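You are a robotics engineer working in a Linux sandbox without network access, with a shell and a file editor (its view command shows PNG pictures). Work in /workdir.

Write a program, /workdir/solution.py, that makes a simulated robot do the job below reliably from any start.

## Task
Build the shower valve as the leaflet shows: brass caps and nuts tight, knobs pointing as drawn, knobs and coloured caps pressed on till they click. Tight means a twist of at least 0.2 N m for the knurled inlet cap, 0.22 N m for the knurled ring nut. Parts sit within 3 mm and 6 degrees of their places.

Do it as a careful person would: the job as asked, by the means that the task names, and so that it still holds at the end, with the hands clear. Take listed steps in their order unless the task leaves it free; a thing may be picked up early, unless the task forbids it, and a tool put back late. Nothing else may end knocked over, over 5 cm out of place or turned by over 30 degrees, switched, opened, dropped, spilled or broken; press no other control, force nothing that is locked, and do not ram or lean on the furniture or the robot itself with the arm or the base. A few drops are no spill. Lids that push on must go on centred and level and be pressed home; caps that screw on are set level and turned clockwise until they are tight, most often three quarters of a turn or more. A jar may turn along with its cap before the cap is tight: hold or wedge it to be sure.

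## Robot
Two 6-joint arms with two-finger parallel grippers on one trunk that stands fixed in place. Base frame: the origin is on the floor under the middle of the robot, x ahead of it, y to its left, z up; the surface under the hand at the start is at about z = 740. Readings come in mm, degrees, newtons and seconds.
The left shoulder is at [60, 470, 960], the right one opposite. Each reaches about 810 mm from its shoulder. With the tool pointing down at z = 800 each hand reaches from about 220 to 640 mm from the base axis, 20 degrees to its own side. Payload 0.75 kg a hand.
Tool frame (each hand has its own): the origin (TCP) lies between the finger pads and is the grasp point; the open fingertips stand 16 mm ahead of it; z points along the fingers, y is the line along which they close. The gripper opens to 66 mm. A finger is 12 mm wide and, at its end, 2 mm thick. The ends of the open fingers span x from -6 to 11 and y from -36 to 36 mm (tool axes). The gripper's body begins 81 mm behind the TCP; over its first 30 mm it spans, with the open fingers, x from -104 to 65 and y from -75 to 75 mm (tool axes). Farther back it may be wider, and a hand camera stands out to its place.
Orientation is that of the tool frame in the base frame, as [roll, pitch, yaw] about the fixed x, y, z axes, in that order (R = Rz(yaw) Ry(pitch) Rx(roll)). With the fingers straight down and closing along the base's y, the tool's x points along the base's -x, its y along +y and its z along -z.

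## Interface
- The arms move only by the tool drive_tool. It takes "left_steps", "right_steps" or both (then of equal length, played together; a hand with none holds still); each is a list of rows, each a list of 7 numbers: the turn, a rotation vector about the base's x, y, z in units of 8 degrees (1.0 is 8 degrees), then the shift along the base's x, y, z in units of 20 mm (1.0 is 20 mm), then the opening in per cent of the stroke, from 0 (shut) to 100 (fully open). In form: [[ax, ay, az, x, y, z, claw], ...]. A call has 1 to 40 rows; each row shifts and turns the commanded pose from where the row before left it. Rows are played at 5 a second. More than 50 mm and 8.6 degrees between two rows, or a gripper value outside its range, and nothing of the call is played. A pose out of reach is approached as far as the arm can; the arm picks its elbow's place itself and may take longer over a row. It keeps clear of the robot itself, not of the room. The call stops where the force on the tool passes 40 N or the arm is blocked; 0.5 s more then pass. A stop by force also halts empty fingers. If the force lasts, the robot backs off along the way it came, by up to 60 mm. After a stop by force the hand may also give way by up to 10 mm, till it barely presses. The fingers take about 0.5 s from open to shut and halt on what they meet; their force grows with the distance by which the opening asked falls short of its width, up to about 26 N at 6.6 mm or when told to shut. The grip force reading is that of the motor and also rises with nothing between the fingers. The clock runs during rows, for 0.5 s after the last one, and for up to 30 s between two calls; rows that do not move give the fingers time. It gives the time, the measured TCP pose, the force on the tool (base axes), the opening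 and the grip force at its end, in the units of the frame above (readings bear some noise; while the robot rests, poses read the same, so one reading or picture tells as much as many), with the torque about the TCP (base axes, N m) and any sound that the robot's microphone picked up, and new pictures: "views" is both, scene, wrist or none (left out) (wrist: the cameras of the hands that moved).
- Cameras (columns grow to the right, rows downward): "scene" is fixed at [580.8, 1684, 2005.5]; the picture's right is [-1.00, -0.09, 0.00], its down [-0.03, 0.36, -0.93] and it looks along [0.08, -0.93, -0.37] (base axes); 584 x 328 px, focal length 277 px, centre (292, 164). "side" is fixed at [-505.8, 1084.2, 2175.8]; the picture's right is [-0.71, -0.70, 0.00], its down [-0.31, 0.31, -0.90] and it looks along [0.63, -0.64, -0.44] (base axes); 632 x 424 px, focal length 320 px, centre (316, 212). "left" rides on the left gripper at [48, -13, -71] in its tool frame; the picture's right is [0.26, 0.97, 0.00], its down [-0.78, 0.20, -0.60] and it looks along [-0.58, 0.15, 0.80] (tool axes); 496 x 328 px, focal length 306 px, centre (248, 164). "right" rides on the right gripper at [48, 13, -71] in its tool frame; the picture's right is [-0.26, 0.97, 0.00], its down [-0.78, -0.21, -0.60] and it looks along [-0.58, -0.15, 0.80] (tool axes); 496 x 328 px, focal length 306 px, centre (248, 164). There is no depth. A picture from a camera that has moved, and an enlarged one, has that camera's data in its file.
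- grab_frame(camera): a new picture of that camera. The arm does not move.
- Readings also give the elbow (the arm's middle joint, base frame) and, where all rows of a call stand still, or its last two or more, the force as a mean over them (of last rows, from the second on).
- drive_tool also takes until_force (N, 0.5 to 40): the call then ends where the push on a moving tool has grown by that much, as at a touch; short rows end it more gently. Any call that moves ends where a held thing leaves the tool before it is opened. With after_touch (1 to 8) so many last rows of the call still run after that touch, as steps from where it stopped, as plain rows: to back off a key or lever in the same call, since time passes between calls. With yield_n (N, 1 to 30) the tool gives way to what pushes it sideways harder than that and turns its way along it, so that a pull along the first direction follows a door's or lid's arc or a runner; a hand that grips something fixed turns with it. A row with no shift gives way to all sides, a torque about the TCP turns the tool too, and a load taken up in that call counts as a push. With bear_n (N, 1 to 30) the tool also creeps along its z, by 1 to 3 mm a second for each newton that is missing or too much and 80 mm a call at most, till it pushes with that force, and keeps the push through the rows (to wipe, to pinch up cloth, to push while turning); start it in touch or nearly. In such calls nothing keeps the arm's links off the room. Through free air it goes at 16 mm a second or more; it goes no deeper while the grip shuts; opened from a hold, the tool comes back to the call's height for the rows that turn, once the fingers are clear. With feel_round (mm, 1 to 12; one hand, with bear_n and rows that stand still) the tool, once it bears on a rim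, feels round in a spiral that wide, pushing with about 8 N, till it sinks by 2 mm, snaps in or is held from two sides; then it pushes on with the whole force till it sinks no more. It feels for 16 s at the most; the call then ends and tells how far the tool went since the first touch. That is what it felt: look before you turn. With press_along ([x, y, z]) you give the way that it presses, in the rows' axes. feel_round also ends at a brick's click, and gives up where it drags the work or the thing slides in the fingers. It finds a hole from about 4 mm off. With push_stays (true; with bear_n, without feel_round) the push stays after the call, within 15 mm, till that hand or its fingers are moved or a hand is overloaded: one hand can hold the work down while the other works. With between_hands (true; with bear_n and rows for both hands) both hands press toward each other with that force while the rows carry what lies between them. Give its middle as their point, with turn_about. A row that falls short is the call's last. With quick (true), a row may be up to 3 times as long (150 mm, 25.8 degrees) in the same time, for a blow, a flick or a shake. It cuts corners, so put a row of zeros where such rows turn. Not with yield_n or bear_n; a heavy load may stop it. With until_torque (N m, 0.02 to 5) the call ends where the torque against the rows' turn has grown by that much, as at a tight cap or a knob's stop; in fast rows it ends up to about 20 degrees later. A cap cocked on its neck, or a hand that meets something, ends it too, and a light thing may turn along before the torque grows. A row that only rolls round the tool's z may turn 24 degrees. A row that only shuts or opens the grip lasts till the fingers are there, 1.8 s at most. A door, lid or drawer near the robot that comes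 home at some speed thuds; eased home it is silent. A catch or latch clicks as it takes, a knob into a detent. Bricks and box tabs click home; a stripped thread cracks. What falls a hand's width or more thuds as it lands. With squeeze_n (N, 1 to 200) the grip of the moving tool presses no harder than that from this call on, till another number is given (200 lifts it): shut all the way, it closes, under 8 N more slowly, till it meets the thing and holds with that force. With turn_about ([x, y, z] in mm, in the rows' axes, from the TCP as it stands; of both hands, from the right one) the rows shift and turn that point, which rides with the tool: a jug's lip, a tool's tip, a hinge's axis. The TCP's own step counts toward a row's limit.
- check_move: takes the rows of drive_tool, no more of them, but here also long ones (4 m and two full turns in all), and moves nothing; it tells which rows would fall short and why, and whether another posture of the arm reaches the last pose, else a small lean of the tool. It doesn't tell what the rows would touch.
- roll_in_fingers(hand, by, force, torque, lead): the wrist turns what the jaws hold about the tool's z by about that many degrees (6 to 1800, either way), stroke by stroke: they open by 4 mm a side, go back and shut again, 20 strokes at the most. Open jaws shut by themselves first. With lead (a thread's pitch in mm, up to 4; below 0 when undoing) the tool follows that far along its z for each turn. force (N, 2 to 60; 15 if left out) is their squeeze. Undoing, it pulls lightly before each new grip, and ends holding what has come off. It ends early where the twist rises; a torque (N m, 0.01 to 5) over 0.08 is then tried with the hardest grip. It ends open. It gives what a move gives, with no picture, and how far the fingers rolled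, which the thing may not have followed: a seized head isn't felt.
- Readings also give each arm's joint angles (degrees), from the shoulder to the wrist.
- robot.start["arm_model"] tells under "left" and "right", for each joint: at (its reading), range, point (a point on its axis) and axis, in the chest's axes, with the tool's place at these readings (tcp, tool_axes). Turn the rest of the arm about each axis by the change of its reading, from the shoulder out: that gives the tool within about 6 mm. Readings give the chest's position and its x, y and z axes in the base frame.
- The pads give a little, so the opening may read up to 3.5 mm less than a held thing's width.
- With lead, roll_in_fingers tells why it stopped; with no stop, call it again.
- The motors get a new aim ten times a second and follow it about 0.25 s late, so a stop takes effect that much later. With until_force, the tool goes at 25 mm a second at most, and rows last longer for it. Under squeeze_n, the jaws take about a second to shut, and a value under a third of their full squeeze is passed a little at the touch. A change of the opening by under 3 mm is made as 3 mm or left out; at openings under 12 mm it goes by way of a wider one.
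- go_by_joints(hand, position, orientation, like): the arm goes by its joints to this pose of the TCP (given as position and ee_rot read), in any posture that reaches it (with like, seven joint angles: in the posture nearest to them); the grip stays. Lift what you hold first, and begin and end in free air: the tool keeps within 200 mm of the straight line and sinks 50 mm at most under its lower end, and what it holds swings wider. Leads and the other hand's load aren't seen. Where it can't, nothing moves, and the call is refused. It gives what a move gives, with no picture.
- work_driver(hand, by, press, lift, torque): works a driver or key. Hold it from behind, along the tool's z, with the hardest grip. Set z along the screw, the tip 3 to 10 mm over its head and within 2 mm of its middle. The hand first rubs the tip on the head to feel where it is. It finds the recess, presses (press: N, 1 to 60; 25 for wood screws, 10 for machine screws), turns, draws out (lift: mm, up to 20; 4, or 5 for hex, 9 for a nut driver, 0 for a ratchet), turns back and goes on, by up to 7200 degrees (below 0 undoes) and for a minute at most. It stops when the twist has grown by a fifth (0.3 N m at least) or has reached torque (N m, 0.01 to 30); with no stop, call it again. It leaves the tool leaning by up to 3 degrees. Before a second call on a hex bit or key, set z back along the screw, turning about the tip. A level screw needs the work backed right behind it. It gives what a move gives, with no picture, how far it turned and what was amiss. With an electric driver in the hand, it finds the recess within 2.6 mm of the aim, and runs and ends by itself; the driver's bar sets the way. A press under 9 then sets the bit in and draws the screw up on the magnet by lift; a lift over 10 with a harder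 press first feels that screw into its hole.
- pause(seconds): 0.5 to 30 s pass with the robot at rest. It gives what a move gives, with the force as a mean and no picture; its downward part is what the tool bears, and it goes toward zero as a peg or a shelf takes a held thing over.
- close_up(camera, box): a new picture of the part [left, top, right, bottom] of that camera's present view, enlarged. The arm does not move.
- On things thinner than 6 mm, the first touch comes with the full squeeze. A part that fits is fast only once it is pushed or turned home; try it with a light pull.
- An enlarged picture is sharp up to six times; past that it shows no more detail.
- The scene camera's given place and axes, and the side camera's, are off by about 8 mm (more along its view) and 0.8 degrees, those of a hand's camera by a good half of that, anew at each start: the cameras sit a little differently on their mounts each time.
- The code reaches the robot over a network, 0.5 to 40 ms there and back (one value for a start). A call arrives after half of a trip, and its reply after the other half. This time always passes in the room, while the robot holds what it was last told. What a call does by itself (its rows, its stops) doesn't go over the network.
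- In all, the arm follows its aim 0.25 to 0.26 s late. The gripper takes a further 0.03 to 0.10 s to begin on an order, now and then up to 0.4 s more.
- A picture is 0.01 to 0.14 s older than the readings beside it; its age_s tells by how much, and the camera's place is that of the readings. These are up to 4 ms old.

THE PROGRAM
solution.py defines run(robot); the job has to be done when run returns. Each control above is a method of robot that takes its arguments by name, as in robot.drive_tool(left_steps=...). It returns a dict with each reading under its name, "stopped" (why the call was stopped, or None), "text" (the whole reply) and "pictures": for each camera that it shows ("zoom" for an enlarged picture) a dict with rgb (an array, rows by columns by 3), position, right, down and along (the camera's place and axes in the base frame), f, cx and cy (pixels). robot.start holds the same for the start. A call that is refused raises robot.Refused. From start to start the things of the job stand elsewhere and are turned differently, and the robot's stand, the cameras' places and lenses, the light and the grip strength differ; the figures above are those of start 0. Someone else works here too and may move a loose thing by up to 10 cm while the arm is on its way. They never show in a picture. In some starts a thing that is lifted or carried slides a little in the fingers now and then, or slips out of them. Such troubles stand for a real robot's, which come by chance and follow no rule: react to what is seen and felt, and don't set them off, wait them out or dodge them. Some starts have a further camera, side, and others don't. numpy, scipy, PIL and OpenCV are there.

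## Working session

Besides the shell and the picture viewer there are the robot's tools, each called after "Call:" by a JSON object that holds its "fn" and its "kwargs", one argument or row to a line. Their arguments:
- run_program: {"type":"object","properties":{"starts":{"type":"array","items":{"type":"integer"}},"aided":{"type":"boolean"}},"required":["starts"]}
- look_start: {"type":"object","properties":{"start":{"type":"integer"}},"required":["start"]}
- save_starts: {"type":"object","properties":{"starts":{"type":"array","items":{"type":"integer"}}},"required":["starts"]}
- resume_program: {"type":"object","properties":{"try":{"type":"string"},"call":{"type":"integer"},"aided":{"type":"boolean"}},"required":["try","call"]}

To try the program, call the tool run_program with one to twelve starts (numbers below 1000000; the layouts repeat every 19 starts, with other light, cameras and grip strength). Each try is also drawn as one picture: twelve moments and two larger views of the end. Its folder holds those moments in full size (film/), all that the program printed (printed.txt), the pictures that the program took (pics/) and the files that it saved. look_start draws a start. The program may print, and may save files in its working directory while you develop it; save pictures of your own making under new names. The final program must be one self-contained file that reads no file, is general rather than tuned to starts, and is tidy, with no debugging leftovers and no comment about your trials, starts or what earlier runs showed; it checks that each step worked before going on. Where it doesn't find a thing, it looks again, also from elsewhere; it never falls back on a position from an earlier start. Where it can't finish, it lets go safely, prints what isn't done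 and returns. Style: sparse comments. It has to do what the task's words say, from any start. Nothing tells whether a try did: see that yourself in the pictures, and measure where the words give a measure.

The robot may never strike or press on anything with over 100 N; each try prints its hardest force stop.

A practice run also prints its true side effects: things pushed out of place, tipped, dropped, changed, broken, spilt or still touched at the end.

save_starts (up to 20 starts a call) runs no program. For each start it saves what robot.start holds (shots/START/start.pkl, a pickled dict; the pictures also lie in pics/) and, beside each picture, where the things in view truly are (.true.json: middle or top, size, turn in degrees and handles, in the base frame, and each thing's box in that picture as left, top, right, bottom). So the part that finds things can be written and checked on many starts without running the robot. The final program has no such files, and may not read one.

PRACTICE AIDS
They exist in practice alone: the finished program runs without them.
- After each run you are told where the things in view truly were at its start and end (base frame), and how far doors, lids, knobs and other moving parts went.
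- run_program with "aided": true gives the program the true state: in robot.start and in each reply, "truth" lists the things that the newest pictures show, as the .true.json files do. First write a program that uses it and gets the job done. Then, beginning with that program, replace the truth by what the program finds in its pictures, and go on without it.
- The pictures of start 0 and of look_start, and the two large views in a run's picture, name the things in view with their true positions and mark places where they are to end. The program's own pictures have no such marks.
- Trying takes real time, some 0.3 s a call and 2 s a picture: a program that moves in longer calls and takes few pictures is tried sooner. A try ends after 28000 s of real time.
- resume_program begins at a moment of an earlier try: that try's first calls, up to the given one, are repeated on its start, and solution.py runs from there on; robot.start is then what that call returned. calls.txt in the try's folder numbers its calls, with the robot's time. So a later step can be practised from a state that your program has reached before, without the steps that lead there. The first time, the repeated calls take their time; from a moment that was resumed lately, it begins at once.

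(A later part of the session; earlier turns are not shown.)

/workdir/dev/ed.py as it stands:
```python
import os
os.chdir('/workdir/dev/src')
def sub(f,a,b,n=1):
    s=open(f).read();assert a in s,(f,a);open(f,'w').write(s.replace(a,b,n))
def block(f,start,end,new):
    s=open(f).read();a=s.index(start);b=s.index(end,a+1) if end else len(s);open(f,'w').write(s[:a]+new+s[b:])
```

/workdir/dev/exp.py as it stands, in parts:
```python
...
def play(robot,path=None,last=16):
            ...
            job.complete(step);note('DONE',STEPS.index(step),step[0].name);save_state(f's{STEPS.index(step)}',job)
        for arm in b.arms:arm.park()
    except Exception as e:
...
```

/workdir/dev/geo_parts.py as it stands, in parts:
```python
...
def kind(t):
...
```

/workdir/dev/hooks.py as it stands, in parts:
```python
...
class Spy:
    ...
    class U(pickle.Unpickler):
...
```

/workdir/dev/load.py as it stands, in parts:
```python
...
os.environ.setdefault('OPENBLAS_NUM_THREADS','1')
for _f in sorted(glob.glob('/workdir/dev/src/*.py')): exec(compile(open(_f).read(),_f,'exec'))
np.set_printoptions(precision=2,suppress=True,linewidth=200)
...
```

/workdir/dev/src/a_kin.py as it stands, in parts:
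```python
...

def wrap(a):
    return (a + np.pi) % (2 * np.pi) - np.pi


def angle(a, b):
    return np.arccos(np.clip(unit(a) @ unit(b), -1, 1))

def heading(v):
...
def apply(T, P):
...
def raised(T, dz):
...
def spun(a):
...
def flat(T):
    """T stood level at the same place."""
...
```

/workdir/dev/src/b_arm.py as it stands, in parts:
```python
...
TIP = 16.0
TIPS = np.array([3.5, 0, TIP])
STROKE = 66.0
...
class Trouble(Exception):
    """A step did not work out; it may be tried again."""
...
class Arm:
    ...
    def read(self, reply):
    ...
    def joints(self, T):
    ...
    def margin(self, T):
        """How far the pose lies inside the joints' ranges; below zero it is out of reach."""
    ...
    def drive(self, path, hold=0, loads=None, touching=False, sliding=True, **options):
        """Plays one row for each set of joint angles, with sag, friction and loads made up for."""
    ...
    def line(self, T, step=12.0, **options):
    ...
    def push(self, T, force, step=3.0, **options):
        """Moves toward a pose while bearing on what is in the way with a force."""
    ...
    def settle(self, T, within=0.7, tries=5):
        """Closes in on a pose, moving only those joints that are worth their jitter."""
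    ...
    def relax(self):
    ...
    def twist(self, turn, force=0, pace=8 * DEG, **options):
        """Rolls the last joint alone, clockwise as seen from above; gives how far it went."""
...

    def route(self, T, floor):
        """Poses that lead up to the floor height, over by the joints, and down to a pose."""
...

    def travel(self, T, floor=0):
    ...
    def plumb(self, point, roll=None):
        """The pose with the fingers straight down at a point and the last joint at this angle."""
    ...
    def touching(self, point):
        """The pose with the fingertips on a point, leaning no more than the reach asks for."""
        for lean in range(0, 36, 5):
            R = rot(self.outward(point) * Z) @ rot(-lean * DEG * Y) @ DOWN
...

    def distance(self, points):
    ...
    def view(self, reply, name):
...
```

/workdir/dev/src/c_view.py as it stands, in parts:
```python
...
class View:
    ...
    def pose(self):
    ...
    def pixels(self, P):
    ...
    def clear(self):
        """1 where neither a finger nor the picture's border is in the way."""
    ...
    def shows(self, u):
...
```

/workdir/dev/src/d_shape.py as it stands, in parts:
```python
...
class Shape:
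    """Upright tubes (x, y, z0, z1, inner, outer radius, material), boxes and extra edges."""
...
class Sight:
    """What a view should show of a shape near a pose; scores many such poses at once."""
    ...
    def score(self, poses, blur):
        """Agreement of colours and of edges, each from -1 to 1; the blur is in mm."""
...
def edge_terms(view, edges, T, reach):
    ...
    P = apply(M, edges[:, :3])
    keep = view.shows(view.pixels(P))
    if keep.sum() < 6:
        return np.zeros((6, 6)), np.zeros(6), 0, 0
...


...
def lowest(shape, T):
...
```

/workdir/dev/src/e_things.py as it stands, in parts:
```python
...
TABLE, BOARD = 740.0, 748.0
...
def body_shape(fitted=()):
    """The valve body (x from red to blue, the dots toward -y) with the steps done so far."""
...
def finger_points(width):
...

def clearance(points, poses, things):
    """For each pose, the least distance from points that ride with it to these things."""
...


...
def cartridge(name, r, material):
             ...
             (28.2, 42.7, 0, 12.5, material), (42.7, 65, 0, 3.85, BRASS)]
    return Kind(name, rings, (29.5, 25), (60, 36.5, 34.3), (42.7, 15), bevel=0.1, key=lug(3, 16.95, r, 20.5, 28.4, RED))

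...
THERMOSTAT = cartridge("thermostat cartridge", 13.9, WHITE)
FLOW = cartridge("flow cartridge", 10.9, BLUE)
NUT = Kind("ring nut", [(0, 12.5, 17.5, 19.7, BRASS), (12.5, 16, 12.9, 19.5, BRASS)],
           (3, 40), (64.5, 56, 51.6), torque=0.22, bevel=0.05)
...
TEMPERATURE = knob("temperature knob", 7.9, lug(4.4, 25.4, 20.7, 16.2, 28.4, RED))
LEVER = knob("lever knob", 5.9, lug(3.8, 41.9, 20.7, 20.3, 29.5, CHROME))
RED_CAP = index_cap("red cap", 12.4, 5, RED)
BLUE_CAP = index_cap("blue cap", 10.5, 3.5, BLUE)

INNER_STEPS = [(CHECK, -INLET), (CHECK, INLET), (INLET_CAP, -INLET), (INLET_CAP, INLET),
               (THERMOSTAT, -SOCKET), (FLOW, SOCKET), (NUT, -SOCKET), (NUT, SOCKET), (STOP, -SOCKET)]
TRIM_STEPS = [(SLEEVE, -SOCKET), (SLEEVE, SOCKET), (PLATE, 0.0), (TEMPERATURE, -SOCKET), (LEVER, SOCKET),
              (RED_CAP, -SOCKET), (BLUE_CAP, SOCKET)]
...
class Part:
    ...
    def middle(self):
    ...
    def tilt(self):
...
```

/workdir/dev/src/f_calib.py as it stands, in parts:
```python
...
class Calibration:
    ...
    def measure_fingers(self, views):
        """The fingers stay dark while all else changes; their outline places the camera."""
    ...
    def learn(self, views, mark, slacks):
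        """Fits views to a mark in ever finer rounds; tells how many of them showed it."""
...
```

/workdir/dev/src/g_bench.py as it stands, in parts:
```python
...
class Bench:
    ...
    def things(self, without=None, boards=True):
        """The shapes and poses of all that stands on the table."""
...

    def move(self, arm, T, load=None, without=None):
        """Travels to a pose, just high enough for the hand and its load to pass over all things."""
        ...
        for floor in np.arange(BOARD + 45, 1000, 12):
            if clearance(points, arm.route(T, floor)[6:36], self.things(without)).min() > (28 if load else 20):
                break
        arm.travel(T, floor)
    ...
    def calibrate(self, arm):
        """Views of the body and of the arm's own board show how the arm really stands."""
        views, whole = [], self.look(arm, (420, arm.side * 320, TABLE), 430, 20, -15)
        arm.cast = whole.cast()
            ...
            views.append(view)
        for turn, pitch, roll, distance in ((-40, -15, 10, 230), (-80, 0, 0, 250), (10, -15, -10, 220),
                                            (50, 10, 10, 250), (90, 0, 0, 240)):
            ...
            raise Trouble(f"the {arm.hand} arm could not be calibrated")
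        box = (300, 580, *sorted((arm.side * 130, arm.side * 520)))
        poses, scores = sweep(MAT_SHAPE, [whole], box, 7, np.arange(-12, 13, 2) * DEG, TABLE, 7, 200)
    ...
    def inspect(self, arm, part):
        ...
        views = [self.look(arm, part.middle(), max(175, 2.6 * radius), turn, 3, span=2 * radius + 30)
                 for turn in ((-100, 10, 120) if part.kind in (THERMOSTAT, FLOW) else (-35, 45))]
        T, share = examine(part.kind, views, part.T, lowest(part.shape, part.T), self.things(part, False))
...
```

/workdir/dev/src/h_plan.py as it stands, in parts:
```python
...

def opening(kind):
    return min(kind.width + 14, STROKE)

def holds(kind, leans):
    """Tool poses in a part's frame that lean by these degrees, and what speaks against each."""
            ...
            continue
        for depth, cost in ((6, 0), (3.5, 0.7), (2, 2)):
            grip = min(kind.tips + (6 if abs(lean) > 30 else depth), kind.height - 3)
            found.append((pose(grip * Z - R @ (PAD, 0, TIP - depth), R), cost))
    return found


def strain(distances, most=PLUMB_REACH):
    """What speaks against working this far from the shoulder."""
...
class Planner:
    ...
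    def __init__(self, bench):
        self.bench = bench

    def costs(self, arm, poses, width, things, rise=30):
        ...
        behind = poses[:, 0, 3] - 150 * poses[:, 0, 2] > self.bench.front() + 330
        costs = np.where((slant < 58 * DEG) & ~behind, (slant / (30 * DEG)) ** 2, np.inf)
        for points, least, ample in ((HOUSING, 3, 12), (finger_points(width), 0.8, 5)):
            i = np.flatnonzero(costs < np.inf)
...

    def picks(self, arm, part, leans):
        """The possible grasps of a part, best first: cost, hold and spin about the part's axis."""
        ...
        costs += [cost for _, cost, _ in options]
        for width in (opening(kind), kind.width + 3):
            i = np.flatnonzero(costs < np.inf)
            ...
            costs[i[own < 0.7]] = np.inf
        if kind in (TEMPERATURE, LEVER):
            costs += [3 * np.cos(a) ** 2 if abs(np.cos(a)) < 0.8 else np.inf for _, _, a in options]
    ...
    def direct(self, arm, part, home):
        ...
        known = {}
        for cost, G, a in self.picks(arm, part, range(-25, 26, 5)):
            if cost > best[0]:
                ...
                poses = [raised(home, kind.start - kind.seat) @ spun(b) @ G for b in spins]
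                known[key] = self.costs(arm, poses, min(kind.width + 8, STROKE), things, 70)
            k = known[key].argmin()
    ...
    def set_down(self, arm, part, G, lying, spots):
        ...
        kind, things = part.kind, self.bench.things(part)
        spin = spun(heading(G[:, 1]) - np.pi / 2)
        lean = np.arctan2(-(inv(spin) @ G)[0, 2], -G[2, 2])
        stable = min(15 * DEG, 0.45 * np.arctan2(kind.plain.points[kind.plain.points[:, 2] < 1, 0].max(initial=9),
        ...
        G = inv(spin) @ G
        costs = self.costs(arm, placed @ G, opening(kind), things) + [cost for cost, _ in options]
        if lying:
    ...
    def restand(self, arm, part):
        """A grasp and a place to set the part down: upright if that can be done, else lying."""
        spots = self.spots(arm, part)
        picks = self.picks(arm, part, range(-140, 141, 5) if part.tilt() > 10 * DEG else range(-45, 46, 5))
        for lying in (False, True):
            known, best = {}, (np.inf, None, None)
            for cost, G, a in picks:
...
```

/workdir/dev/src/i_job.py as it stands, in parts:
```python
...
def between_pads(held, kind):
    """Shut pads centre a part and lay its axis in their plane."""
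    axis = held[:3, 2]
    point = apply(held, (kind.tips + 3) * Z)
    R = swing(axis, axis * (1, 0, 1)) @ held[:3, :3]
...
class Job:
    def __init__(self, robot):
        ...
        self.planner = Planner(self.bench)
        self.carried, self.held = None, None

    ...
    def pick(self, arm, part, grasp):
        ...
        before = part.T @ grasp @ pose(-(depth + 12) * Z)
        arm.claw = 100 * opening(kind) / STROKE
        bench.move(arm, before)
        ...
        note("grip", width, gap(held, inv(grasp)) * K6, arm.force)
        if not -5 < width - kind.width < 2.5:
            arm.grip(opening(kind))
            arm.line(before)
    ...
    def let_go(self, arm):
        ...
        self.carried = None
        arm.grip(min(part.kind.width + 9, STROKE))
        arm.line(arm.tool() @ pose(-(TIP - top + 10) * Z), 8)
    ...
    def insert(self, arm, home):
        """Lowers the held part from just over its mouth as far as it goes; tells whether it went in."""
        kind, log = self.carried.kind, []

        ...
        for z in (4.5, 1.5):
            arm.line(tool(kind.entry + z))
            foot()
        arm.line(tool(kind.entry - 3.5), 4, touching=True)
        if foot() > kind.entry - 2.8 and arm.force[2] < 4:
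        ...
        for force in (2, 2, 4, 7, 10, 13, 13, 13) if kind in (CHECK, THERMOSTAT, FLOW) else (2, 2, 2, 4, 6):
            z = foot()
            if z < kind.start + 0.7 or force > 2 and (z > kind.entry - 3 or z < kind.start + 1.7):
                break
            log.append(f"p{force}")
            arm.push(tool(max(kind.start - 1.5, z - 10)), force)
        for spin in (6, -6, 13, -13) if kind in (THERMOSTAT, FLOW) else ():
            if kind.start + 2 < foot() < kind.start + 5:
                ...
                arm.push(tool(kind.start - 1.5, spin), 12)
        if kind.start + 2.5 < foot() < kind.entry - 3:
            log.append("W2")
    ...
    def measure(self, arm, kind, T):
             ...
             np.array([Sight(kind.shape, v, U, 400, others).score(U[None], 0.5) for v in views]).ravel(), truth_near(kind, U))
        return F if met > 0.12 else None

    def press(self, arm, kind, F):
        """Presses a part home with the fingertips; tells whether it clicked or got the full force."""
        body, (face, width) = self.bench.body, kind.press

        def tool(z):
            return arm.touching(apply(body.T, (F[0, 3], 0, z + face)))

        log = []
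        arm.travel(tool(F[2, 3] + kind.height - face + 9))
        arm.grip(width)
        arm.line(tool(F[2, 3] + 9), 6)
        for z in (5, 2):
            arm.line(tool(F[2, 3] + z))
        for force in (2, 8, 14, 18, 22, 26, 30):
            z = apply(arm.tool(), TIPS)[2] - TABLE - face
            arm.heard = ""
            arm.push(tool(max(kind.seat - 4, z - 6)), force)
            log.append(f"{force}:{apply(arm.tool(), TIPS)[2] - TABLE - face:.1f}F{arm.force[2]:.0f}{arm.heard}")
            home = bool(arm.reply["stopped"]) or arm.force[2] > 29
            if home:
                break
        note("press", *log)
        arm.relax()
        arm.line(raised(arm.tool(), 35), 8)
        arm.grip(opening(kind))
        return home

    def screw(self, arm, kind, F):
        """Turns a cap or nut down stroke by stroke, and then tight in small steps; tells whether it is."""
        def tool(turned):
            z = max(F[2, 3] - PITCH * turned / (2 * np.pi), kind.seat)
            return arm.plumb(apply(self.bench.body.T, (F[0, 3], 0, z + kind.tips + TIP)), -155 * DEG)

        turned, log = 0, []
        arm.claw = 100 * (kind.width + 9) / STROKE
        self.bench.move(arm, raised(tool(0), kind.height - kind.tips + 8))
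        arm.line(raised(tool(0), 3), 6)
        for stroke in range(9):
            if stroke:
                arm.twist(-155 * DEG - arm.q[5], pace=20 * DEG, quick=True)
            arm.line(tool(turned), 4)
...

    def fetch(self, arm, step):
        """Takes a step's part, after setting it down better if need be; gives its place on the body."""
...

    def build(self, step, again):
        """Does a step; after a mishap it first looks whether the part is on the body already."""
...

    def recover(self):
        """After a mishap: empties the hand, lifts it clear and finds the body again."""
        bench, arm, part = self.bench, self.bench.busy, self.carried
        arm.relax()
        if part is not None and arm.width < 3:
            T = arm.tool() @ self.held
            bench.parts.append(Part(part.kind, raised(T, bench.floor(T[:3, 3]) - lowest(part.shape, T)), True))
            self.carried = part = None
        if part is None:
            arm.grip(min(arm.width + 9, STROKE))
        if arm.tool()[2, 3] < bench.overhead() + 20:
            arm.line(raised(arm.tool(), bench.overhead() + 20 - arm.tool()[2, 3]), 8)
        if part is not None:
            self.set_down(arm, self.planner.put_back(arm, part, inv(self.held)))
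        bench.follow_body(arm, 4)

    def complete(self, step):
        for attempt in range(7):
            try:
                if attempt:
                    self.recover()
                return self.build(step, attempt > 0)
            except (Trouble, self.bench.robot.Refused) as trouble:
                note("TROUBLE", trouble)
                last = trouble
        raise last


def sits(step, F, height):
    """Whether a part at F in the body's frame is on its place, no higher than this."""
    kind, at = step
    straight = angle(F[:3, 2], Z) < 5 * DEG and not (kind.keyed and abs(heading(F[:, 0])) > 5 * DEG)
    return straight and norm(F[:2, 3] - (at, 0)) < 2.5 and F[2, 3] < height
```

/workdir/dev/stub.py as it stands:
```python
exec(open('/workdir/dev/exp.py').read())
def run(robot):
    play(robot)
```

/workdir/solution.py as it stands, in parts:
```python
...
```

```bash
cd /workdir/dev; cat > /tmp/e.py <<'E'
exec(open('/workdir/dev/ed.py').read())
# stand
sub('e_things.py','''def clearance(points''','''STAND = Shape([(60, y, 830, 1050, 0, 100, DARK) for y in (470, -470)], [((-200, -640, 600), (178, 640, 832), DARK)],
              spacing=200)
HULL = np.array([(x, side * y, z) for side in (1, -1) for x, y, z in (
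    (0, 36, 6), (0, 60, -46), (0, 52, -90), (-86, 30, -108), (52, 15, -88), (0, 40, -200))])


def stand_room(poses):
    """For each tool pose, how far the hand is from the robot's own stand."""
    return STAND.distance(HULL @ poses[:, :3, :3].transpose(0, 2, 1) + poses[:, None, :3, 3]).min(1)


def clearance(points''')
sub('e_things.py','(29.5, 25)','(30.5, 25)')
sub('g_bench.py','''            if clearance(points, arm.route(T, floor)[6:36], self.things(without)).min() > (28 if load else 20):
                break''','''            way = arm.route(T, floor)[6:36]
            if clearance(points, way, self.things()).min() > (28 if load else 20) and stand_room(way).min() > 14:
                break''')
sub('g_bench.py','load=None, without=None','load=None')
sub('h_plan.py','''        self.bench = bench
''','''        self.bench, self.failed = bench, []
''')
sub('h_plan.py','''        costs = np.where((slant < 58 * DEG) & ~behind, (slant / (30 * DEG)) ** 2, np.inf)
''','''        room = np.minimum(stand_room(poses), stand_room(poses @ pose(-25 * Z)))
        costs = np.where((slant < 58 * DEG) & ~behind & (room > 14), (slant / (30 * DEG)) ** 2, np.inf)
        costs += np.maximum(28 - room, 0) / 4
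        for T in self.failed:
            costs += 6 * ((norm(poses[:, :3, 3] - T[:3, 3], axis=1) < 20) & (norm(poses[:, :3, :3] - T[:3, :3], axis=(1, 2)) < 0.6))
''')
block('h_plan.py','''        for depth, cost in ((6, 0)''','''    return found''','''        for depth, cost in ((6, 0), (3.5, 0.7), (2, 2)):
            grip = min(kind.tips + (6 if abs(lean) > 30 else depth), kind.height - 3)
            found.append((pose(grip * Z - R @ (PAD, 0, TIP - depth), R), cost))
            if kind in CARTRIDGES and abs(lean) >= 70:
                found.append((pose(11 * Z - R @ (PAD, 0, TIP - depth), R), cost + 1))
''')
sub('h_plan.py','for width in (opening(kind), kind.width + 3):','for width in (opening(kind), kind.width + (5 if kind in CARTRIDGES else 3)):')
sub('e_things.py','''NUT = Kind''','''CARTRIDGES = (THERMOSTAT, FLOW)
NUT = Kind''')
sub('g_bench.py','(THERMOSTAT, FLOW)','CARTRIDGES')
sub('i_job.py','in (THERMOSTAT, FLOW)','in CARTRIDGES')
sub('d_shape.py','''    keep = view.shows(view.pixels(P))
    if keep.sum() < 6:''','''    keep = view.shows(view.pixels(P)) if len(P) else []
    if sum(keep) < 6:''')
# pressing
sub('b_arm.py','TIPS = np.array([3.5, 0, TIP])','TIPS = np.array([7.5, 0, TIP])')
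sub('b_arm.py','''"""The pose with the fingertips on a point, leaning no more than the reach asks for."""
        for lean in range(0, 36, 5):''','''"""The pose with the fingertips' edge on a point, leaning little more than the reach asks for."""
        for lean in range(5, 36, 5):''')
sub('b_arm.py','''    def route(self''','''    def steady_torque(self):
        """The torque about the tool's axis once a thread has stopped creeping."""
        return np.mean([self.drive([], hold=rows, touching=True)[self.hand + "_torque"][2] for rows in (1, 1, 1)])

    def route(self''')
sub('i_job.py','''        if not -5 < width - kind.width < 2.5:
''','''        if not -5.5 < width - kind.width < 3 or norm(gap(T @ grasp, arm.tool())[:3]) > 6:
            self.planner.failed.append(T @ grasp)
''')
block('i_job.py','''        for spin in (6, -6, 13, -13)''','''        if kind.start + 2.5 < foot() < kind.entry - 3''','''        if kind in CARTRIDGES and kind.start + 2 < foot() < kind.start + 5:
            for spin in (5, -5, 12, -12):
                log.append(f"spin{spin}")
                arm.push(tool(kind.start - 1.5, spin), 12)
                if foot() < kind.start + 2:
                    break
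            arm.push(tool(kind.start - 1.5, -0.1 * spin), 12)
''')
block('i_job.py','''    def press(self''','''    def fetch(self''','''    def press(self, arm, kind, F):
        """Presses a part home with the fingertips; tells whether it took the full force and clicked."""
        body, (face, width) = self.bench.body, kind.press

        def tool(z):
            return arm.touching(apply(body.T, (F[0, 3], 0, z + face)))

        def foot():
            return apply(arm.tool(), TIPS)[2] - TABLE - face

        log = []
        arm.travel(tool(F[2, 3] + kind.height - face + 9))
        arm.grip(width)
        arm.line(tool(F[2, 3] + 9), 6)
        arm.line(tool(F[2, 3] + 4))
        arm.settle(tool(F[2, 3] + 4), 1, 2)
        arm.line(tool(F[2, 3] + 1.5))
        for force in (2, 8, 13, 18, 22, 26, 30):
            arm.push(tool(max(kind.seat - 4, foot() - 4.5)), force)
            log.append(f"{force}:{foot():.1f}F{arm.force[2]:.0f}/{norm(arm.force[:2]):.0f}")
            firm = bool(arm.reply["stopped"]) or arm.force[2] > 29
            if firm:
                break
        if foot() > kind.seat + 2:
            self.wiggle(arm, tool(foot() - 2), 18, 2.5)
            log.append(f"W{foot():.1f}")
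        note("press", *log, arm.heard)
        arm.relax()
        arm.line(raised(arm.tool(), 35), 8)
        arm.grip(opening(kind))
        return firm and (kind not in CLICKING or any(sound in arm.heard for sound in ("snap", "click")))

    def tighten(self, arm, enough):
        """Turns on in small steps till the torque is enough or the pads slip; gives the highest torque."""
        peak, log = 0, []
        for step in range(14):
            arm.twist(3.5 * DEG, hold=1)
            torque = arm.steady_torque()
            peak = max(peak, torque)
            log.append(round(100 * torque))
            if peak > enough or peak > max(torque + 0.07, 0.17) or step > 3 and peak < 0.075:
                break
        note("tighten", log, arm.width)
        return peak

    def screw(self, arm, kind, F):
        """Turns a cap or nut down stroke by stroke, and then tight; gives the highest torque."""
        def tool():
            z = max(F[2, 3] - PITCH * turned / (2 * np.pi), kind.seat)
            T = arm.plumb(apply(self.bench.body.T, (F[0, 3], 0, z + 3 + TIP)), -155 * DEG + 7 * DEG * len(peaks))
            return T @ pose(-1.5 * snug * X)

        turned, peaks, snug = 0, [], F[2, 3] < kind.seat + 0.8
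        arm.claw = 100 * (kind.width + 9) / STROKE
        self.bench.move(arm, raised(tool(), kind.height + 5))
        arm.line(raised(tool(), 3), 6)
        for _ in range(12):
            arm.line(tool(), 4)
            arm.settle(tool(), 0.8, 3)
            if abs(arm.grip(0) - kind.width) > 4:
                raise Trouble(f"the {kind.name} is not between the fingers")
            if not snug:
                turned += arm.twist(275 * DEG, 4, until_torque=0.12)
            if snug or arm.reply["stopped"]:
                peaks.append(self.tighten(arm, kind.torque + 0.09))
                snug = peaks[-1] > 0.1
            arm.relax()
            arm.grip(kind.width + 9)
            if max(peaks, default=0) > kind.torque + 0.09 or len(peaks) > 3:
                break
            arm.twist(-150 * DEG - arm.q[5], pace=20 * DEG, quick=True)
        note("screw", turned / DEG, np.array(peaks), arm.heard)
        arm.line(raised(arm.tool(), kind.height + 7), 8)
        return max(peaks, default=0)

''')
sub('e_things.py','''
INNER_STEPS''','''CLICKING = (TEMPERATURE, LEVER, RED_CAP, BLUE_CAP)

INNER_STEPS''')
block('i_job.py','''    def build(self''','''    def recover(self''','''    def drive_home(self, arm, step, F):
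        """Screws or presses a part home that has been put on; gives where it then sits."""
        bench, (kind, at), torque = self.bench, step, 0
        if kind.torque:
            self.slide_body(step, True)
            arm = min(bench.arms, key=lambda a: a.distance(apply(bench.body.T, F[:3, 3])) - 25 * (a is arm))
        for tries in range(3):
            if kind.torque:
                torque = max(torque, self.screw(arm, kind, F))
                done = torque > kind.torque + (0.09, 0.06, 0.03)[tries]
            else:
                done = self.press(arm, kind, F) or tries == 2
            F = self.measure(arm, kind, bench.body.T @ pose((at, 0, kind.seat), F[:3, :3]))
            if F is None or done and sits(step, F, kind.seat + 1.5):
                break
        return F if done else None

    def build(self, step):
        """Does a step; after a mishap at the body it first looks whether the part is on it already."""
        bench, (kind, at) = self.bench, step
        arm, F = bench.arms[step in TRIM_STEPS], None
        if self.brought == step:
            T = bench.body.T @ pose((at, 0, kind.start))
            bench.look(arm, apply(T, kind.shape.middle), 150)
            F = self.measure(arm, kind, T)
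            if F is not None and not sits(step, F, kind.start + 3):
                bench.parts.append(Part(kind, bench.body.T @ F, True))
                F = None
        if F is None:
            self.slide_body(step)
            place = self.fetch(arm, step)
            self.brought, arm.heard = step, ""
            F = self.measure(arm, kind, self.put_on(arm, place))
        if F is None or not sits(step, F, kind.start + 3):
            raise Trouble(f"the {kind.name} does not sit right")
        if kind.torque or kind.press:
            F = self.drive_home(arm, step, F)
        if F is None or not sits(step, F, kind.seat + 1.8):
            raise Trouble(f"the {kind.name} is not home")
        bench.fitted.append(step)
        bench.body.shape = body_shape(bench.fitted)

''')
sub('i_job.py','return self.build(step, attempt > 0)','return self.build(step)')
sub('i_job.py','self.carried, self.held = None, None','self.carried, self.held, self.brought = None, None, None')
E
python /tmp/e.py; cat t_shift.py | head -30; cat off.py | head -30; sed -n 1,25p t_det.py
```

```text
exec(open('/workdir/dev/off.py').read())
import json
from layouts import truth
def note(*a):print(*[round(x,2) if isinstance(x,float) else x for x in a])
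exec(open('hooks.py').read().split('KINDS=')[1].join(['KINDS=','']))
def bench_of(s):
    import glob
    R=pickle.load(open(glob.glob(f'/workdir/runs/01[23]_start{s}/log.pkl')[0],'rb'));job=Job(FakeRobot(R['start']));b=job.bench
    b.body=Mark(BODY_SHAPE,R['body']);b.boards=[Mark(MAT_SHAPE,T) for T in R['boards']]
    tb=[t for t in R['truth'] if 'body' in t['name']][0];off=apply(b.body.T,(0,5,30))-tb['centre'];off[2]=0
    for t in R['truth']:
        k=kind_of(t)
        if k:
            Q=rot(t['yaw']*DEG*Z)@rot(t['tilt']*DEG*Y);p=Part(k,pose(t['centre']+off-Q@k.shape.middle,Q));p.t=t;b.parts.append(p)
    return job,b
if __name__=='__main__':
  for s in range(19):
    job,b=bench_of(s);out=[];t0=time.time();pl=job.planner;worst=[0,0,0]
    for n,step in enumerate(STEPS):
      for turning in (False,True)[:2 if step[0].torque else 1]:
        for k in range(4):
            plan=pl.shift(step,turning) if pl.outlook(b.body.T[None],step,turning)[0]>7 else None
            if not plan:break
            d=gap(plan[2],b.body.T)*K6;out.append(f"{n}{'t'*turning}:{plan[0].hand[0]}(x{apply(plan[1],(3,0,11))[0]:.0f} L{angle(plan[1][:3,2],-Z)/DEG:.0f} {d[0]:.0f},{d[1]:.0f},{d[5]:.0f})");b.body.T=plan[2]
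        P=apply(b.body.T,(step[1],0,0));j=1 if turning else 2*(n>8);worst[j]=max(worst[j],int(min(a.distance(P) for a in b.arms) if turning else b.arms[n>8].distance(P)))
      b.body.shape=body_shape(STEPS[:n+1]);ps=[p for p in b.parts if p.kind is step[0]]
      if ps:b.parts.remove(ps[0])
    print(s,worst,*out,f'{time.time()-t0:.0f}s')
exec(open('/workdir/dev/load.py').read())
import pickle,time,sys
from mont import montage
class FakeRobot:
    def __init__(s,start):s.start=start
def loadrun(path):
    R=pickle.load(open(path,'rb'));rb=FakeRobot(R['start']);arms=[Arm(rb,h) for h in('left','right')];V=[]
    for d in R['D']:
        if d['pic']['rgb'].ndim<3:d['pic']['rgb']=cv2.imdecode(d['pic']['rgb'],1)
        a=arms[d['h']=='right'];a.q=d['q'];a.width=d['w'];v=View(d['pic'],a);v.tag=d['tag'];V.append(v)
    return R,arms,V
def draw(v,items,k=1,gamma=1):
    img=np.uint8(255*(v.rgb/255)**gamma);img=cv2.resize(img,None,fx=k,fy=k,interpolation=cv2.INTER_CUBIC)
    for shape,T,*c in items:
        E=shape.outline(apply(inv(T),v.pose()[:3,3]))
        for p in v.project(apply(T,E[:,:3]))*k-.5:
            if abs(p).max()<3000:cv2.circle(img,tuple(int(x) for x in np.round(p*8)),5,c[0] if c else (0,255,255),-1,cv2.LINE_AA,3)
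    return img
def loadcal(path):
    R,arms,V=loadrun(path);cal=Calibration(arms);cal.x=R['cal']/cal.doubt;cal.use(cal.x);return R,arms,V
STARTS=(2,3,5,8,10,14,16,17)
def run12(s):return loadcal(f'/workdir/runs/012_start{s}/log.pkl')
exec(open('/workdir/dev/off.py').read())
def note(*a):pass
exec('KINDS='+open('/workdir/dev/hooks.py').read().split('KINDS=')[1])
def setup(s):
    R,arms,V=loadcal(glob.glob(f'/workdir/runs/01[23]_start{s}/log.pkl')[0]);b=Bench(FakeRobot(R['start']));b.arms=arms
    b.body=Mark(BODY_SHAPE,R['body']);b.boards=[Mark(MAT_SHAPE,T) for T in R['boards']]
    for a,bd in zip(arms,b.boards):a.cast=max([v for v in V if v.arm is a and v.f<400 and v.pose()[1,3]*a.side>200],key=lambda v:v.pose()[2,3]).cast()
    tb=[t for t in R['truth'] if 'body' in t['name']][0];off=apply(b.body.T,(0,5,30))-tb['centre'];off[2]=0
    return R,b,V,off
if __name__=='__main__':
  for s in map(int,sys.argv[1:]):
    R,b,V,off=setup(s);out=[];t0=time.process_time();res=[];allp=[]
    for arm,steps in zip(b.arms,(INNER_STEPS,TRIM_STEPS)):
        views=[v for v in V if v.arm is arm and v.f<400];kinds=[k for k,_ in steps]
        found=b.detect(views,b.region(arm),kinds);res+=[(STEPS.index(next(st for st in STEPS if st[0] is p.kind)),p.T,p.score) for p in found]
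        allp+=found
        T=[t for t in R['truth'] if kind_of(t) in kinds];used=[]
        for t in T:
            k=kind_of(t);ps=[p for p in found if p.kind is k];d=lambda p:norm((apply(p.T,(p.shape.low+p.shape.high)/2*(0,0,1))-off-t['centre']))
            lim=14+(11 if k is LEVER else 0);p=min(ps,key=d) if ps else None
            if p is None or d(p)>lim:
                g=[(round(sc),round(d(q))) for sc,q in b.guesses if q.kind is k and d(q)<25];near=[(q.kind.name,round(q.score)) for q in found if d(q)<25]
                out.append(f"MISS {k.name}{t['centre']}t{t['tilt']} {g} {near}")
            else:
                used.append(p);tt=p.tilt()/DEG
```

```bash
cd /workdir/dev; python - <<'E'
exec(open('/workdir/dev/ed.py').read())
sub('i_job.py','''            T = arm.plumb(apply(self.bench.body.T, (F[0, 3], 0, z + 3 + TIP)), -155 * DEG + 7 * DEG * len(peaks))
''','''            z += TIP + (min(kind.tips, 4.5) if snug else kind.tips)
            T = arm.plumb(apply(self.bench.body.T, (F[0, 3], 0, z)), (7 * len(peaks) - 155) * DEG)
''')
sub('i_job.py','''        return F if met > 0.12 else None''','''        colour, edges = Sight(kind.shape, views[0], U, 400, others).score(U[None], 0.5)
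        return F if met > 0.14 and colour + edges > 0.58 else None''')
E
ls /tmp/det*.pkl | head -3; tail -5 t_det.py; cat > t_plan.py <<'E'
exec(open('/workdir/dev/t_det.py').read().split("if __name__")[0])
for s in map(int,sys.argv[1:]):
    R,b,V,off=setup(s);pl=Planner(b);out=[];t0=time.process_time()
    b.parts=[Part(STEPS[r[0]][0],r[1]) for r in pickle.load(open(f'/tmp/det{s}.pkl','rb'))]
    for p in b.parts:
        if p.tilt()<6*DEG:p.T=flat(p.T)
        p.T=raised(p.T,max(0,TABLE-lowest(p.shape,p.T)))
    for n,step in enumerate(STEPS):
        arm=b.arms[n>8];kind,at=step
        for turning in (False,True)[:2 if kind.torque else 1]:
            for k in range(4):
                plan=pl.shift(step,turning) if pl.outlook(b.body.T[None],step,turning)[0]>7 else None
                if not plan:break
                b.body.T=plan[2];out.append(f'{n}s')
            e=pl.effort(b.body.T[None],step,turning)[0]
            if e>9:out.append(f'{n}:EFFORT{e:.0f}')
            if turning:continue
            part=min((p for p in b.parts if p.kind is kind),key=Part.awkwardness)
            for tries in range(6):
                cost,g,goal=pl.direct(arm,part,b.body.T@pose((at,0,kind.seat)))
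                if cost<12 or tries and cost<np.inf:
                    if cost>6:out.append(f'{n}:c{cost:.0f}')
                    break
                try:g,T=pl.restand(arm,part)
                except Trouble as e:out.append(f'{n}:NOWAY t{part.tilt()/DEG:.0f} {part.middle().round()}');break
                t=part.tilt();part.T=T@inv(g)
                if part.tilt()<20*DEG:part.T=flat(part.T);part.T=raised(part.T,BOARD-part.T[2,3])
                out.append(f'{n}:t{t/DEG:.0f}>{part.tilt()/DEG:.0f}(L{angle(g[:3,2],-Z)/DEG:.0f})')
            else:out.append(f'{n}:LOOP')
            b.parts.remove(part)
        b.body.shape=body_shape(STEPS[:n+1])
    print(s,*out,f'{time.process_time()-t0:.0f}s',flush=True)
E
export OPENBLAS_NUM_THREADS=1; (python t_plan.py 0 1 2 3 4 5 6 7 8 > /tmp/p1.txt 2>&1 &  python t_plan.py 9 10 11 12 13 14 15 16 17 18 > /tmp/p2.txt 2>&1; wait); cat /tmp/p1.txt /tmp/p2.txt
```

```text
/tmp/det0.pkl
/tmp/det1.pkl
/tmp/det10.pkl
            else:
                used.append(p);tt=p.tilt()/DEG
                if abs((min(tt,180-tt) if k is SLEEVE else tt)-t['tilt'])>20:out.append(f"tilt {k.name} {tt:.0f}/{t['tilt']}")
        out+=[f"FALSE {p.kind.name}{p.middle().round()} {p.score:.0f}" for p in found if p not in used]
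    pickle.dump(res,open(f'/tmp/det{s}.pkl','wb'));print(s,f'{time.process_time()-t0:.0f}s',min((round(p.share,2),p.kind.name) for p in allp),*out,sep='; ',flush=True)
0 0s 3:t56>0(L50) 9s 11s
1 0s 3s 4s 9s 11s
2 0s 3:t88>90(L85) 3:t90>0(L50) 9s 11s
3 0s 8:c7 9s 15:c9 8s
4 0s 9s 10s
5 0s 1:t92>90(L100) 1:t90>0(L50) 3s 3:t78>0(L45) 9s 11s
6 0s 1:t91>0(L50) 3:t80>0(L50) 5:t107>90(L95) 5:t90>0(L60) 9s 14s
7 0s 1s 1:t89>90(L90) 1:t90>0(L55) 3:t74>0(L50) 3s 4s 10s 14s
8 0s 1:t88>90(L95) 1:t90>0(L55) 3:t87>90(L105) 3:t90>0(L50) 5:c7 9s 16s
9 0s 9s 10s 9s
10 0s 3:NOWAY t99 [217. 310. 755.] 5:t107>0(L55) 9s 8s
11 0s 0s 1s 1s 2s 3s 3:t87>0(L60) 3s 4:EFFORT9 4:t81>0(L50) 6:EFFORT9 8:EFFORT9 21s
12 0s 1s 2s 3s 9s 10s
13 0s 4:c9 9s 6s
14 0s 5:c8 9s 11s
15 0s 1s 1s 9s 15:t88>90(L100) 15:t90>0(L50) 13s
16 0s 1:t91>90(L95) 1:t90>0(L55) 9s 10s
17 0s 9s 13s 13s
18 0s 1s 2s 3s 9s 9s
```

```bash
cd /workdir/dev; cat > /tmp/t.py <<'E'
exec(open('/workdir/dev/t_det.py').read().split("if __name__")[0])
s=10;R,b,V,off=setup(s);pl=Planner(b);arm=b.arms[0]
b.parts=[Part(STEPS[r[0]][0],r[1]) for r in pickle.load(open(f'/tmp/det{s}.pkl','rb'))]
print(off,[ (t['centre'],t['tilt'],t['yaw']) for t in R['truth'] if 'inlet' in t['name']],b.front(),[x.T[:2,3] for x in b.boards])
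p=max((p for p in b.parts if p.kind is INLET_CAP),key=Part.tilt);print(p.T)
rows=[]
for G,c in holds(p.kind,range(-140,141,10)):
    for a in SPINS+heading(p.T[2,:3]):
        T=p.T@spun(a)@G
        if T[2,2]>-.55:continue
        room=min(stand_room(T[None])[0],stand_room(T[None]@pose(-25*Z))[0]);f=clearance(finger_points(41),T[None],b.things(p))[0]
        if f>0.5:rows.append((room,f,min(arm.margin(U) for U in (T,raised(T,30)))/DEG,*T[:3,2],*T[:3,0],*arm.joints(T)/DEG))
rows.sort(reverse=True)
for r in rows[:14]:print(np.array(r))
E
python /tmp/t.py
```

```text
Traceback (most recent call last):
  File "/tmp/t.py", line 1, in <module>
    exec(open('/workdir/dev/t_det.py').read().split("if __name__")[0])
    ~~~~^^^^^^^^^^^^^^^^^^^^^^^^^^^^^^^^^^^^^^^^^^^^^^^^^^^^^^^^^^^^^^
  File "<string>", line 1, in <module>
  File "<string>", line 3, in <module>
ModuleNotFoundError: No module named 'mont'
```

```bash
cd /workdir/dev; PYTHONPATH=. python /tmp/t.py
```

```text
Traceback (most recent call last):
  File "/tmp/t.py", line 1, in <module>
    exec(open('/workdir/dev/t_det.py').read().split("if __name__")[0])
    ~~~~^^^^^^^^^^^^^^^^^^^^^^^^^^^^^^^^^^^^^^^^^^^^^^^^^^^^^^^^^^^^^^
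  File "<string>", line 1, in <module>
  File "<string>", line 1, in <module>
  File "<string>", line 3, in <module>
  File "/workdir/dev/src/a_kin.py", line 2, in <module>
    import cv2
ModuleNotFoundError: No module named 'cv2'
```

```bash
cd /workdir/dev; echo $PYTHONPATH; cp /tmp/t.py t_tmp.py; python t_tmp.py
```

```text
[-1.2   1.92  0.  ] [([220.0, 308.0, 754.0], 90, -173.0), ([503.0, 218.0, 760.0], 0, -172.0)] 244.24265408438634 [array([378.11, 327.08]), array([ 380.38, -283.09])]
[[  1.     0.05   0.05 216.82]
 [  0.06  -0.16  -0.99 321.85]
 [ -0.04   0.99  -0.16 754.55]
 [  0.     0.     0.     1.  ]]
[ -1.98   1.46  36.52  -0.27   0.31  -0.91  -0.     0.94   0.33 -47.51  24.45 127.1    0.21  52.52  40.95]
[  -2.      1.46   29.36   -0.27    0.31   -0.91    0.     -0.94   -0.33  -46.81   23.69  128.05    0.58   52.34 -138.64]
[ -2.12   1.2   28.02  -0.27   0.15  -0.95  -0.05   0.99   0.16 -42.81  20.11 132.91  -7.04  44.02  50.3 ]
[  -2.43    1.18   27.76   -0.27    0.15   -0.95    0.05   -0.99   -0.16  -41.98   19.51  133.82   -6.71   43.76 -129.13]
[ -2.52   1.57  27.69  -0.27   0.15  -0.95  -0.05   0.99   0.16 -42.84  20.35 132.99  -7.09  43.69  50.34]
[ -2.76   0.96  20.63  -0.25  -0.03  -0.97  -0.1    1.    -0.   -37.3   16.94 138.43 -18.38  36.63  64.68]
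[  -2.83    1.58   27.43   -0.27    0.15   -0.95    0.05   -0.99   -0.16  -42.01   19.75  133.91   -6.76   43.43 -129.08]
[ -3.14   1.34  20.29  -0.25  -0.03  -0.97  -0.1    1.    -0.   -37.36  17.23 138.48 -18.55  36.29  64.82]
[  -3.33    0.93   20.29   -0.25   -0.03   -0.97    0.1    -1.      0.    -36.33   16.57  139.28  -18.19   36.29 -114.45]
[  -3.71    1.31   19.96   -0.25   -0.03   -0.97    0.1    -1.      0.    -36.39   16.86  139.33  -18.37   35.96 -114.3 ]
[ -3.86   1.27  15.76  -0.23  -0.2   -0.95  -0.14   0.98  -0.17 -30.91  15.39 143.47 -35.47  31.76  85.96]
[ -4.21   1.1   15.46  -0.23  -0.2   -0.95  -0.14   0.98  -0.17 -31.01  15.72 143.49 -35.86  31.46  86.3 ]
[ -4.69   1.29  15.42  -0.23  -0.2   -0.95   0.14  -0.98   0.17 -29.8   15.33 144.22 -35.59  31.42 -92.68]
[ -5.04   1.06  15.12  -0.23  -0.2   -0.95   0.14  -0.98   0.17 -29.91  15.67 144.24 -36.    31.12 -92.33]
```

```bash
cd /workdir/dev; cat > /tmp/e.py <<'E'
exec(open('/workdir/dev/ed.py').read())
block('h_plan.py','def opening(kind)','def holds','''def endwise(G):
    """Whether a hold closes along the part's axis."""
    return abs(G[2, 1]) > 0.7


def thickness(kind, G):
    return kind.height if endwise(G) else kind.width


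def opening(kind, G=np.eye(4), room=14):
    return min(thickness(kind, G) + room, STROKE)


''')
sub('h_plan.py','''def strain(''','''def end_holds(kind):
    """Tool poses that take a lying part by its two ends."""
    turns = [np.transpose([side * Y, side * Z, X]) for side in (1, -1)]
    return [(pose(kind.shape.middle - R @ (PAD, 0, TIP - depth), R), cost)
            for R in turns for depth, cost in ((kind.width / 2 - 4, 0), (kind.width / 2 - 7, 1))]


def strain(''')
block('h_plan.py','    def picks(','        if kind in (TEMPERATURE, LEVER)','''    def picks(self, arm, part, choice):
        """The possible grasps of a part among some holds, best first: cost, hold and spin about the part's axis."""
        kind = part.kind
        spins = (0, np.pi) if kind is PLATE else SPINS
        if part.tilt() > 10 * DEG and kind is not PLATE:
            spins = spins + heading(part.T[2, :3])
        options = [(G, cost, a) for G, cost in choice for a in spins]
        local = np.array([spun(a) @ G for G, _, a in options])
        costs = self.costs(arm, part.T @ local, opening(kind, local[0]), self.bench.things(part))
        costs += [cost for _, cost, _ in options]
        for room in (14, 5 if kind in CARTRIDGES else 3):
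            i = np.flatnonzero(costs < np.inf)
            fingers = finger_points(opening(kind, local[0], room))
            costs[i[clearance(fingers, raised(local[i], 2 * TABLE), [(kind.shape, pose(2 * TABLE * Z))]) < 0.7]] = np.inf
''')
sub('h_plan.py','self.picks(arm, part, range(-25, 26, 5))','self.picks(arm, part, holds(kind, range(-25, 26, 5)))')
sub('h_plan.py','min(kind.width + 8, STROKE), things, 70','opening(kind, G, 8), things, 70')
sub('h_plan.py','''        spin = spun(heading(G[:, 1]) - np.pi / 2)
''','''        spin = spun(heading(G[:, 2]) if endwise(G) else heading(G[:, 1]) - np.pi / 2)
''')
sub('h_plan.py','self.costs(arm, placed @ G, opening(kind), things)','self.costs(arm, placed @ G, opening(kind, G), things)')
block('h_plan.py','''        spots = self.spots(arm, part)
        picks''','''            known, best''','''        kind, spots = part.kind, self.spots(arm, part)
        sides = self.picks(arm, part, holds(kind, range(-140, 141, 5) if part.tilt() > 10 * DEG else range(-45, 46, 5)))
        ends = self.picks(arm, part, end_holds(kind)) if part.tilt() > 45 * DEG and kind.height < 50 else []
        for lying, picks in ((False, sides), (True, sides), (True, ends)):
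''')
sub('i_job.py','''    axis = held[:3, 2]
''','''    if endwise(inv(held)):
        return pose((0, -apply(held, kind.shape.middle)[1], 0)) @ held
    axis = held[:3, 2]
''')
sub('i_job.py','arm.claw = 100 * opening(kind) / STROKE','arm.claw = 100 * opening(kind, grasp) / STROKE')
sub('i_job.py','if not -5.5 < width - kind.width < 3','if not -5.5 < width - thickness(kind, grasp) < 3')
sub('i_job.py','''            arm.grip(opening(kind))
            arm.line(before)''','''            arm.grip(opening(kind, grasp))
            arm.line(before)''')
sub('i_job.py','arm.grip(min(part.kind.width + 9, STROKE))','arm.grip(opening(part.kind, inv(self.held), 9))')
E
python /tmp/e.py; python t_plan.py 10 3
```

```text
10 0s 3:t99>90(L90) 3:t90>0(L50) 5:t107>0(L55) 9s 10s
3 0s 8:c7 9s 15:c9 8s
```

```bash
cd /workdir/dev; cat > /tmp/e.py <<'E'
exec(open('/workdir/dev/ed.py').read())
sub('i_job.py','kind, log = self.carried.kind, []','kind = self.carried.kind\n        log = []')
sub('i_job.py','peak, log = 0, []','peak = 0\n        log = []')
sub('i_job.py','''            arm.line(tool(kind.entry + z))
            foot()
''','''            arm.line(tool(kind.entry + z))
            log.append(str(foot())[:0])
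''')
sub('i_job.py','''        z = foot()
        note("insert", *log, arm.heard)
        return z < min''','''        note("insert", foot(), *log, arm.heard)
        return foot() < min''')
block('i_job.py','    def recover(self','def sits(','''    def recover(self):
        """After a mishap: empties the hand and lifts it clear."""
        bench, arm, part = self.bench, self.bench.busy, self.carried
        arm.relax()
        if part is not None and arm.width < 3:
            T = arm.tool() @ self.held
            bench.parts.append(Part(part.kind, raised(T, bench.floor(T[:3, 3]) - lowest(part.shape, T)), True))
            self.carried = part = None
        if part is None:
            arm.grip(min(arm.width + 9, STROKE))
        if arm.tool()[2, 3] < bench.overhead() + 20:
            arm.line(raised(arm.tool(), bench.overhead() + 20 - arm.tool()[2, 3]), 8)
        if part is not None:
            self.set_down(arm, self.planner.put_back(arm, part, inv(self.held)))

    def complete(self, step, tries=9):
        for attempt in range(1, tries + 1):
            try:
                if attempt > 1:
                    self.recover()
                    self.bench.follow_body(self.bench.busy, 4)
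                return self.build(step)
            except Exception as trouble:
                note("TROUBLE", repr(trouble), "" if isinstance(trouble, Trouble) else traceback.format_exc()[-700:])
                if attempt == tries:
                    raise

    def withdraw(self, after_mishap):
        """Leaves both hands empty and clear of the work."""
        moves = [self.recover] * 2 * after_mishap + [arm.park for arm in self.bench.arms]
        for move in moves:
            try:
                move()
            except Exception as trouble:
                print("While withdrawing:", trouble)


''')
open('z_run.py','w').write('''

def run(robot):
    job = Job(robot)
    try:
        for arm in job.bench.arms:
            job.bench.calibrate(arm)
        for step in STEPS:
            job.complete(step)
    except Exception as trouble:
        print("Stopped:", trouble)
    undone = [step[0].name for step in STEPS if step not in job.bench.fitted]
    job.withdraw(bool(undone))
    print("Not done: " + ", ".join(undone) if undone else "The shower valve is built.")
''')
block('g_bench.py','''        for turn, pitch, roll, distance in ((-40''','''        box = (300''','''        for shift in (0, 15, -15):
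            for turn, pitch, roll, distance in ((-40, -15, 10, 230), (-80, 0, 0, 250), (10, -15, -10, 220),
                                                (50, 10, 10, 250), (90, 0, 0, 240)):
                views.append(self.look(arm, apply(self.body.T, 30 * Z), distance - shift, turn + shift, pitch, roll))
            fingers = fingers or self.calibration.measure_fingers([whole] + views)
            good = self.calibration.learn(views, self.body, (5, 2, 0.5))
            if fingers and good > 3:
                break
        if good < 3:
            raise Trouble(f"the {arm.hand} arm could not be calibrated")
''')
sub('g_bench.py','''        views, whole = [], self.look''','''        views, fingers = [], False
        whole = self.look''')
E
python /tmp/e.py; cat > build.py <<'E'
# strips the dev-only statements and writes one file
import ast,glob,sys,re,builtins
src=''.join(open(f).read() for f in sorted(glob.glob('/workdir/dev/src/*.py')));lines=src.split('\n');drop=set()
def dev(n):
    t=ast.unparse(n)
    if isinstance(n,ast.FunctionDef):return n.name=='note'
    if isinstance(n,ast.For):return all(dev(b) for b in n.body)
    if isinstance(n,(ast.Expr,ast.Assign)):return bool(re.match(r'(note\(|show\(|self\.note\(|log\.|log = |text = |self\.guesses|\(?part\.score)',t))
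for n in ast.walk(ast.parse(src)):
    if isinstance(n,ast.stmt) and dev(n):drop|=set(range(n.lineno-1,n.end_lineno))
out='\n'.join(l for i,l in enumerate(lines) if i not in drop)
out=re.sub(r'\n{3,}(?=    |# ---)','\n\n',out);out=re.sub(r'\n{4,}','\n\n\n',out);out=re.sub(r'(\n    [^\n]*\n)\n(# ---)',r'\1\n\n\2',out).rstrip()+'\n'
tree=ast.parse(out);open(sys.argv[1] if len(sys.argv)>1 else '/workdir/solution.py','w').write(out)
loads={n.id for n in ast.walk(tree) if isinstance(n,ast.Name) and isinstance(n.ctx,ast.Load)}|{n.attr for n in ast.walk(tree) if isinstance(n,ast.Attribute) and isinstance(n.ctx,ast.Load)}
stores={n.id for n in ast.walk(tree) if isinstance(n,ast.Name) and isinstance(n.ctx,ast.Store)}|{n.name for n in ast.walk(tree) if isinstance(n,(ast.FunctionDef,ast.ClassDef,ast.ExceptHandler))}|{n.arg for n in ast.walk(tree) if isinstance(n,ast.arg)}|{a.asname or a.name for n in ast.walk(tree) if isinstance(n,(ast.Import,ast.ImportFrom)) for a in n.names}
attrs={n.attr for n in ast.walk(tree) if isinstance(n,ast.Attribute) and isinstance(n.ctx,ast.Store)}
print(len(out.split('\n')),'lines; unused',sorted(map(str,(stores|attrs)-loads-{'_','run','__init__'})),'undefined',{n.id for n in ast.walk(tree) if isinstance(n,ast.Name)}-stores-set(dir(builtins)),'long',sum(len(l)>120 for l in out.split('\n')))
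for f in ast.walk(tree):
    if isinstance(f,ast.FunctionDef):
        N=[n for n in ast.walk(f) if isinstance(n,ast.Name)];u=({n.id for n in N if isinstance(n.ctx,ast.Store)}|{a.arg for a in f.args.args})-{n.id for n in N if isinstance(n.ctx,ast.Load)}-{'_','self'}
        if u:print(f.name,u)
E
python build.py /tmp/sol.py; sed -i "s/for arm in b.arms:arm.park()/job.withdraw(False)/" exp.py; tail -2 /tmp/mon.txt; sort -k5 -n /tmp/mon.txt | awk '{print $4}' | sort -n | tail -1
```

```text
2090 lines; unused ['wrap'] undefined set() long 3
pick {'met'}
01:01:50 Mem: 3984 493 2983 13 743 3491 0.81 0.59 0.24 3/132 9415 2
01:02:20 Mem: 3984 362 3145 13 711 3622 0.77 0.61 0.26 1/127 9430 1
3122
```

```bash
cd /workdir/dev; cp stub.py ../solution.py; sed -i 's/^def wrap(a):$/@@DEL/' src/a_kin.py; python - <<'E'
s=open('/workdir/dev/src/a_kin.py').read()
s=s.replace('@@DEL\n    return (a + np.pi) % (2 * np.pi) - np.pi\n\n\n','')
open('/workdir/dev/src/a_kin.py','w').write(s)
E
python build.py /tmp/sol.py; awk '$4>2000' /tmp/mon.txt | awk 'NR%8==1' | cut -c1-70 | head
```

```text
2086 lines; unused [] undefined set() long 3
pick {'met'}
23:13:14 Mem: 3984 2634 1231 13 343 1350 3.82 1.52 1.56 13/169 6515 17
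23:17:14 Mem: 3984 3087 815 13 306 896 6.72 3.95 2.54 10/168 6571 17
23:21:15 Mem: 3984 3053 835 13 322 931 1.26 2.73 2.40 3/169 6630 17
23:25:15 Mem: 3984 3057 844 13 310 926 0.80 1.66 2.03 1/168 6686 17
23:29:15 Mem: 3984 3071 864 13 277 913 0.68 1.07 1.69 3/168 6743 17
23:33:15 Mem: 3984 2408 1468 13 338 1576 0.27 0.60 1.35 2/160 6826 13
23:37:16 Mem: 3984 2412 1478 13 325 1572 0.36 0.45 1.11 3/157 6882 13
23:41:16 Mem: 3984 2414 1521 13 280 1570 0.08 0.26 0.88 2/158 6940 13
23:45:16 Mem: 3984 2417 1529 13 269 1566 0.43 0.31 0.75 3/157 6997 13
23:49:16 Mem: 3984 2426 1527 13 264 1558 0.34 0.29 0.63 2/156 7053 13
```

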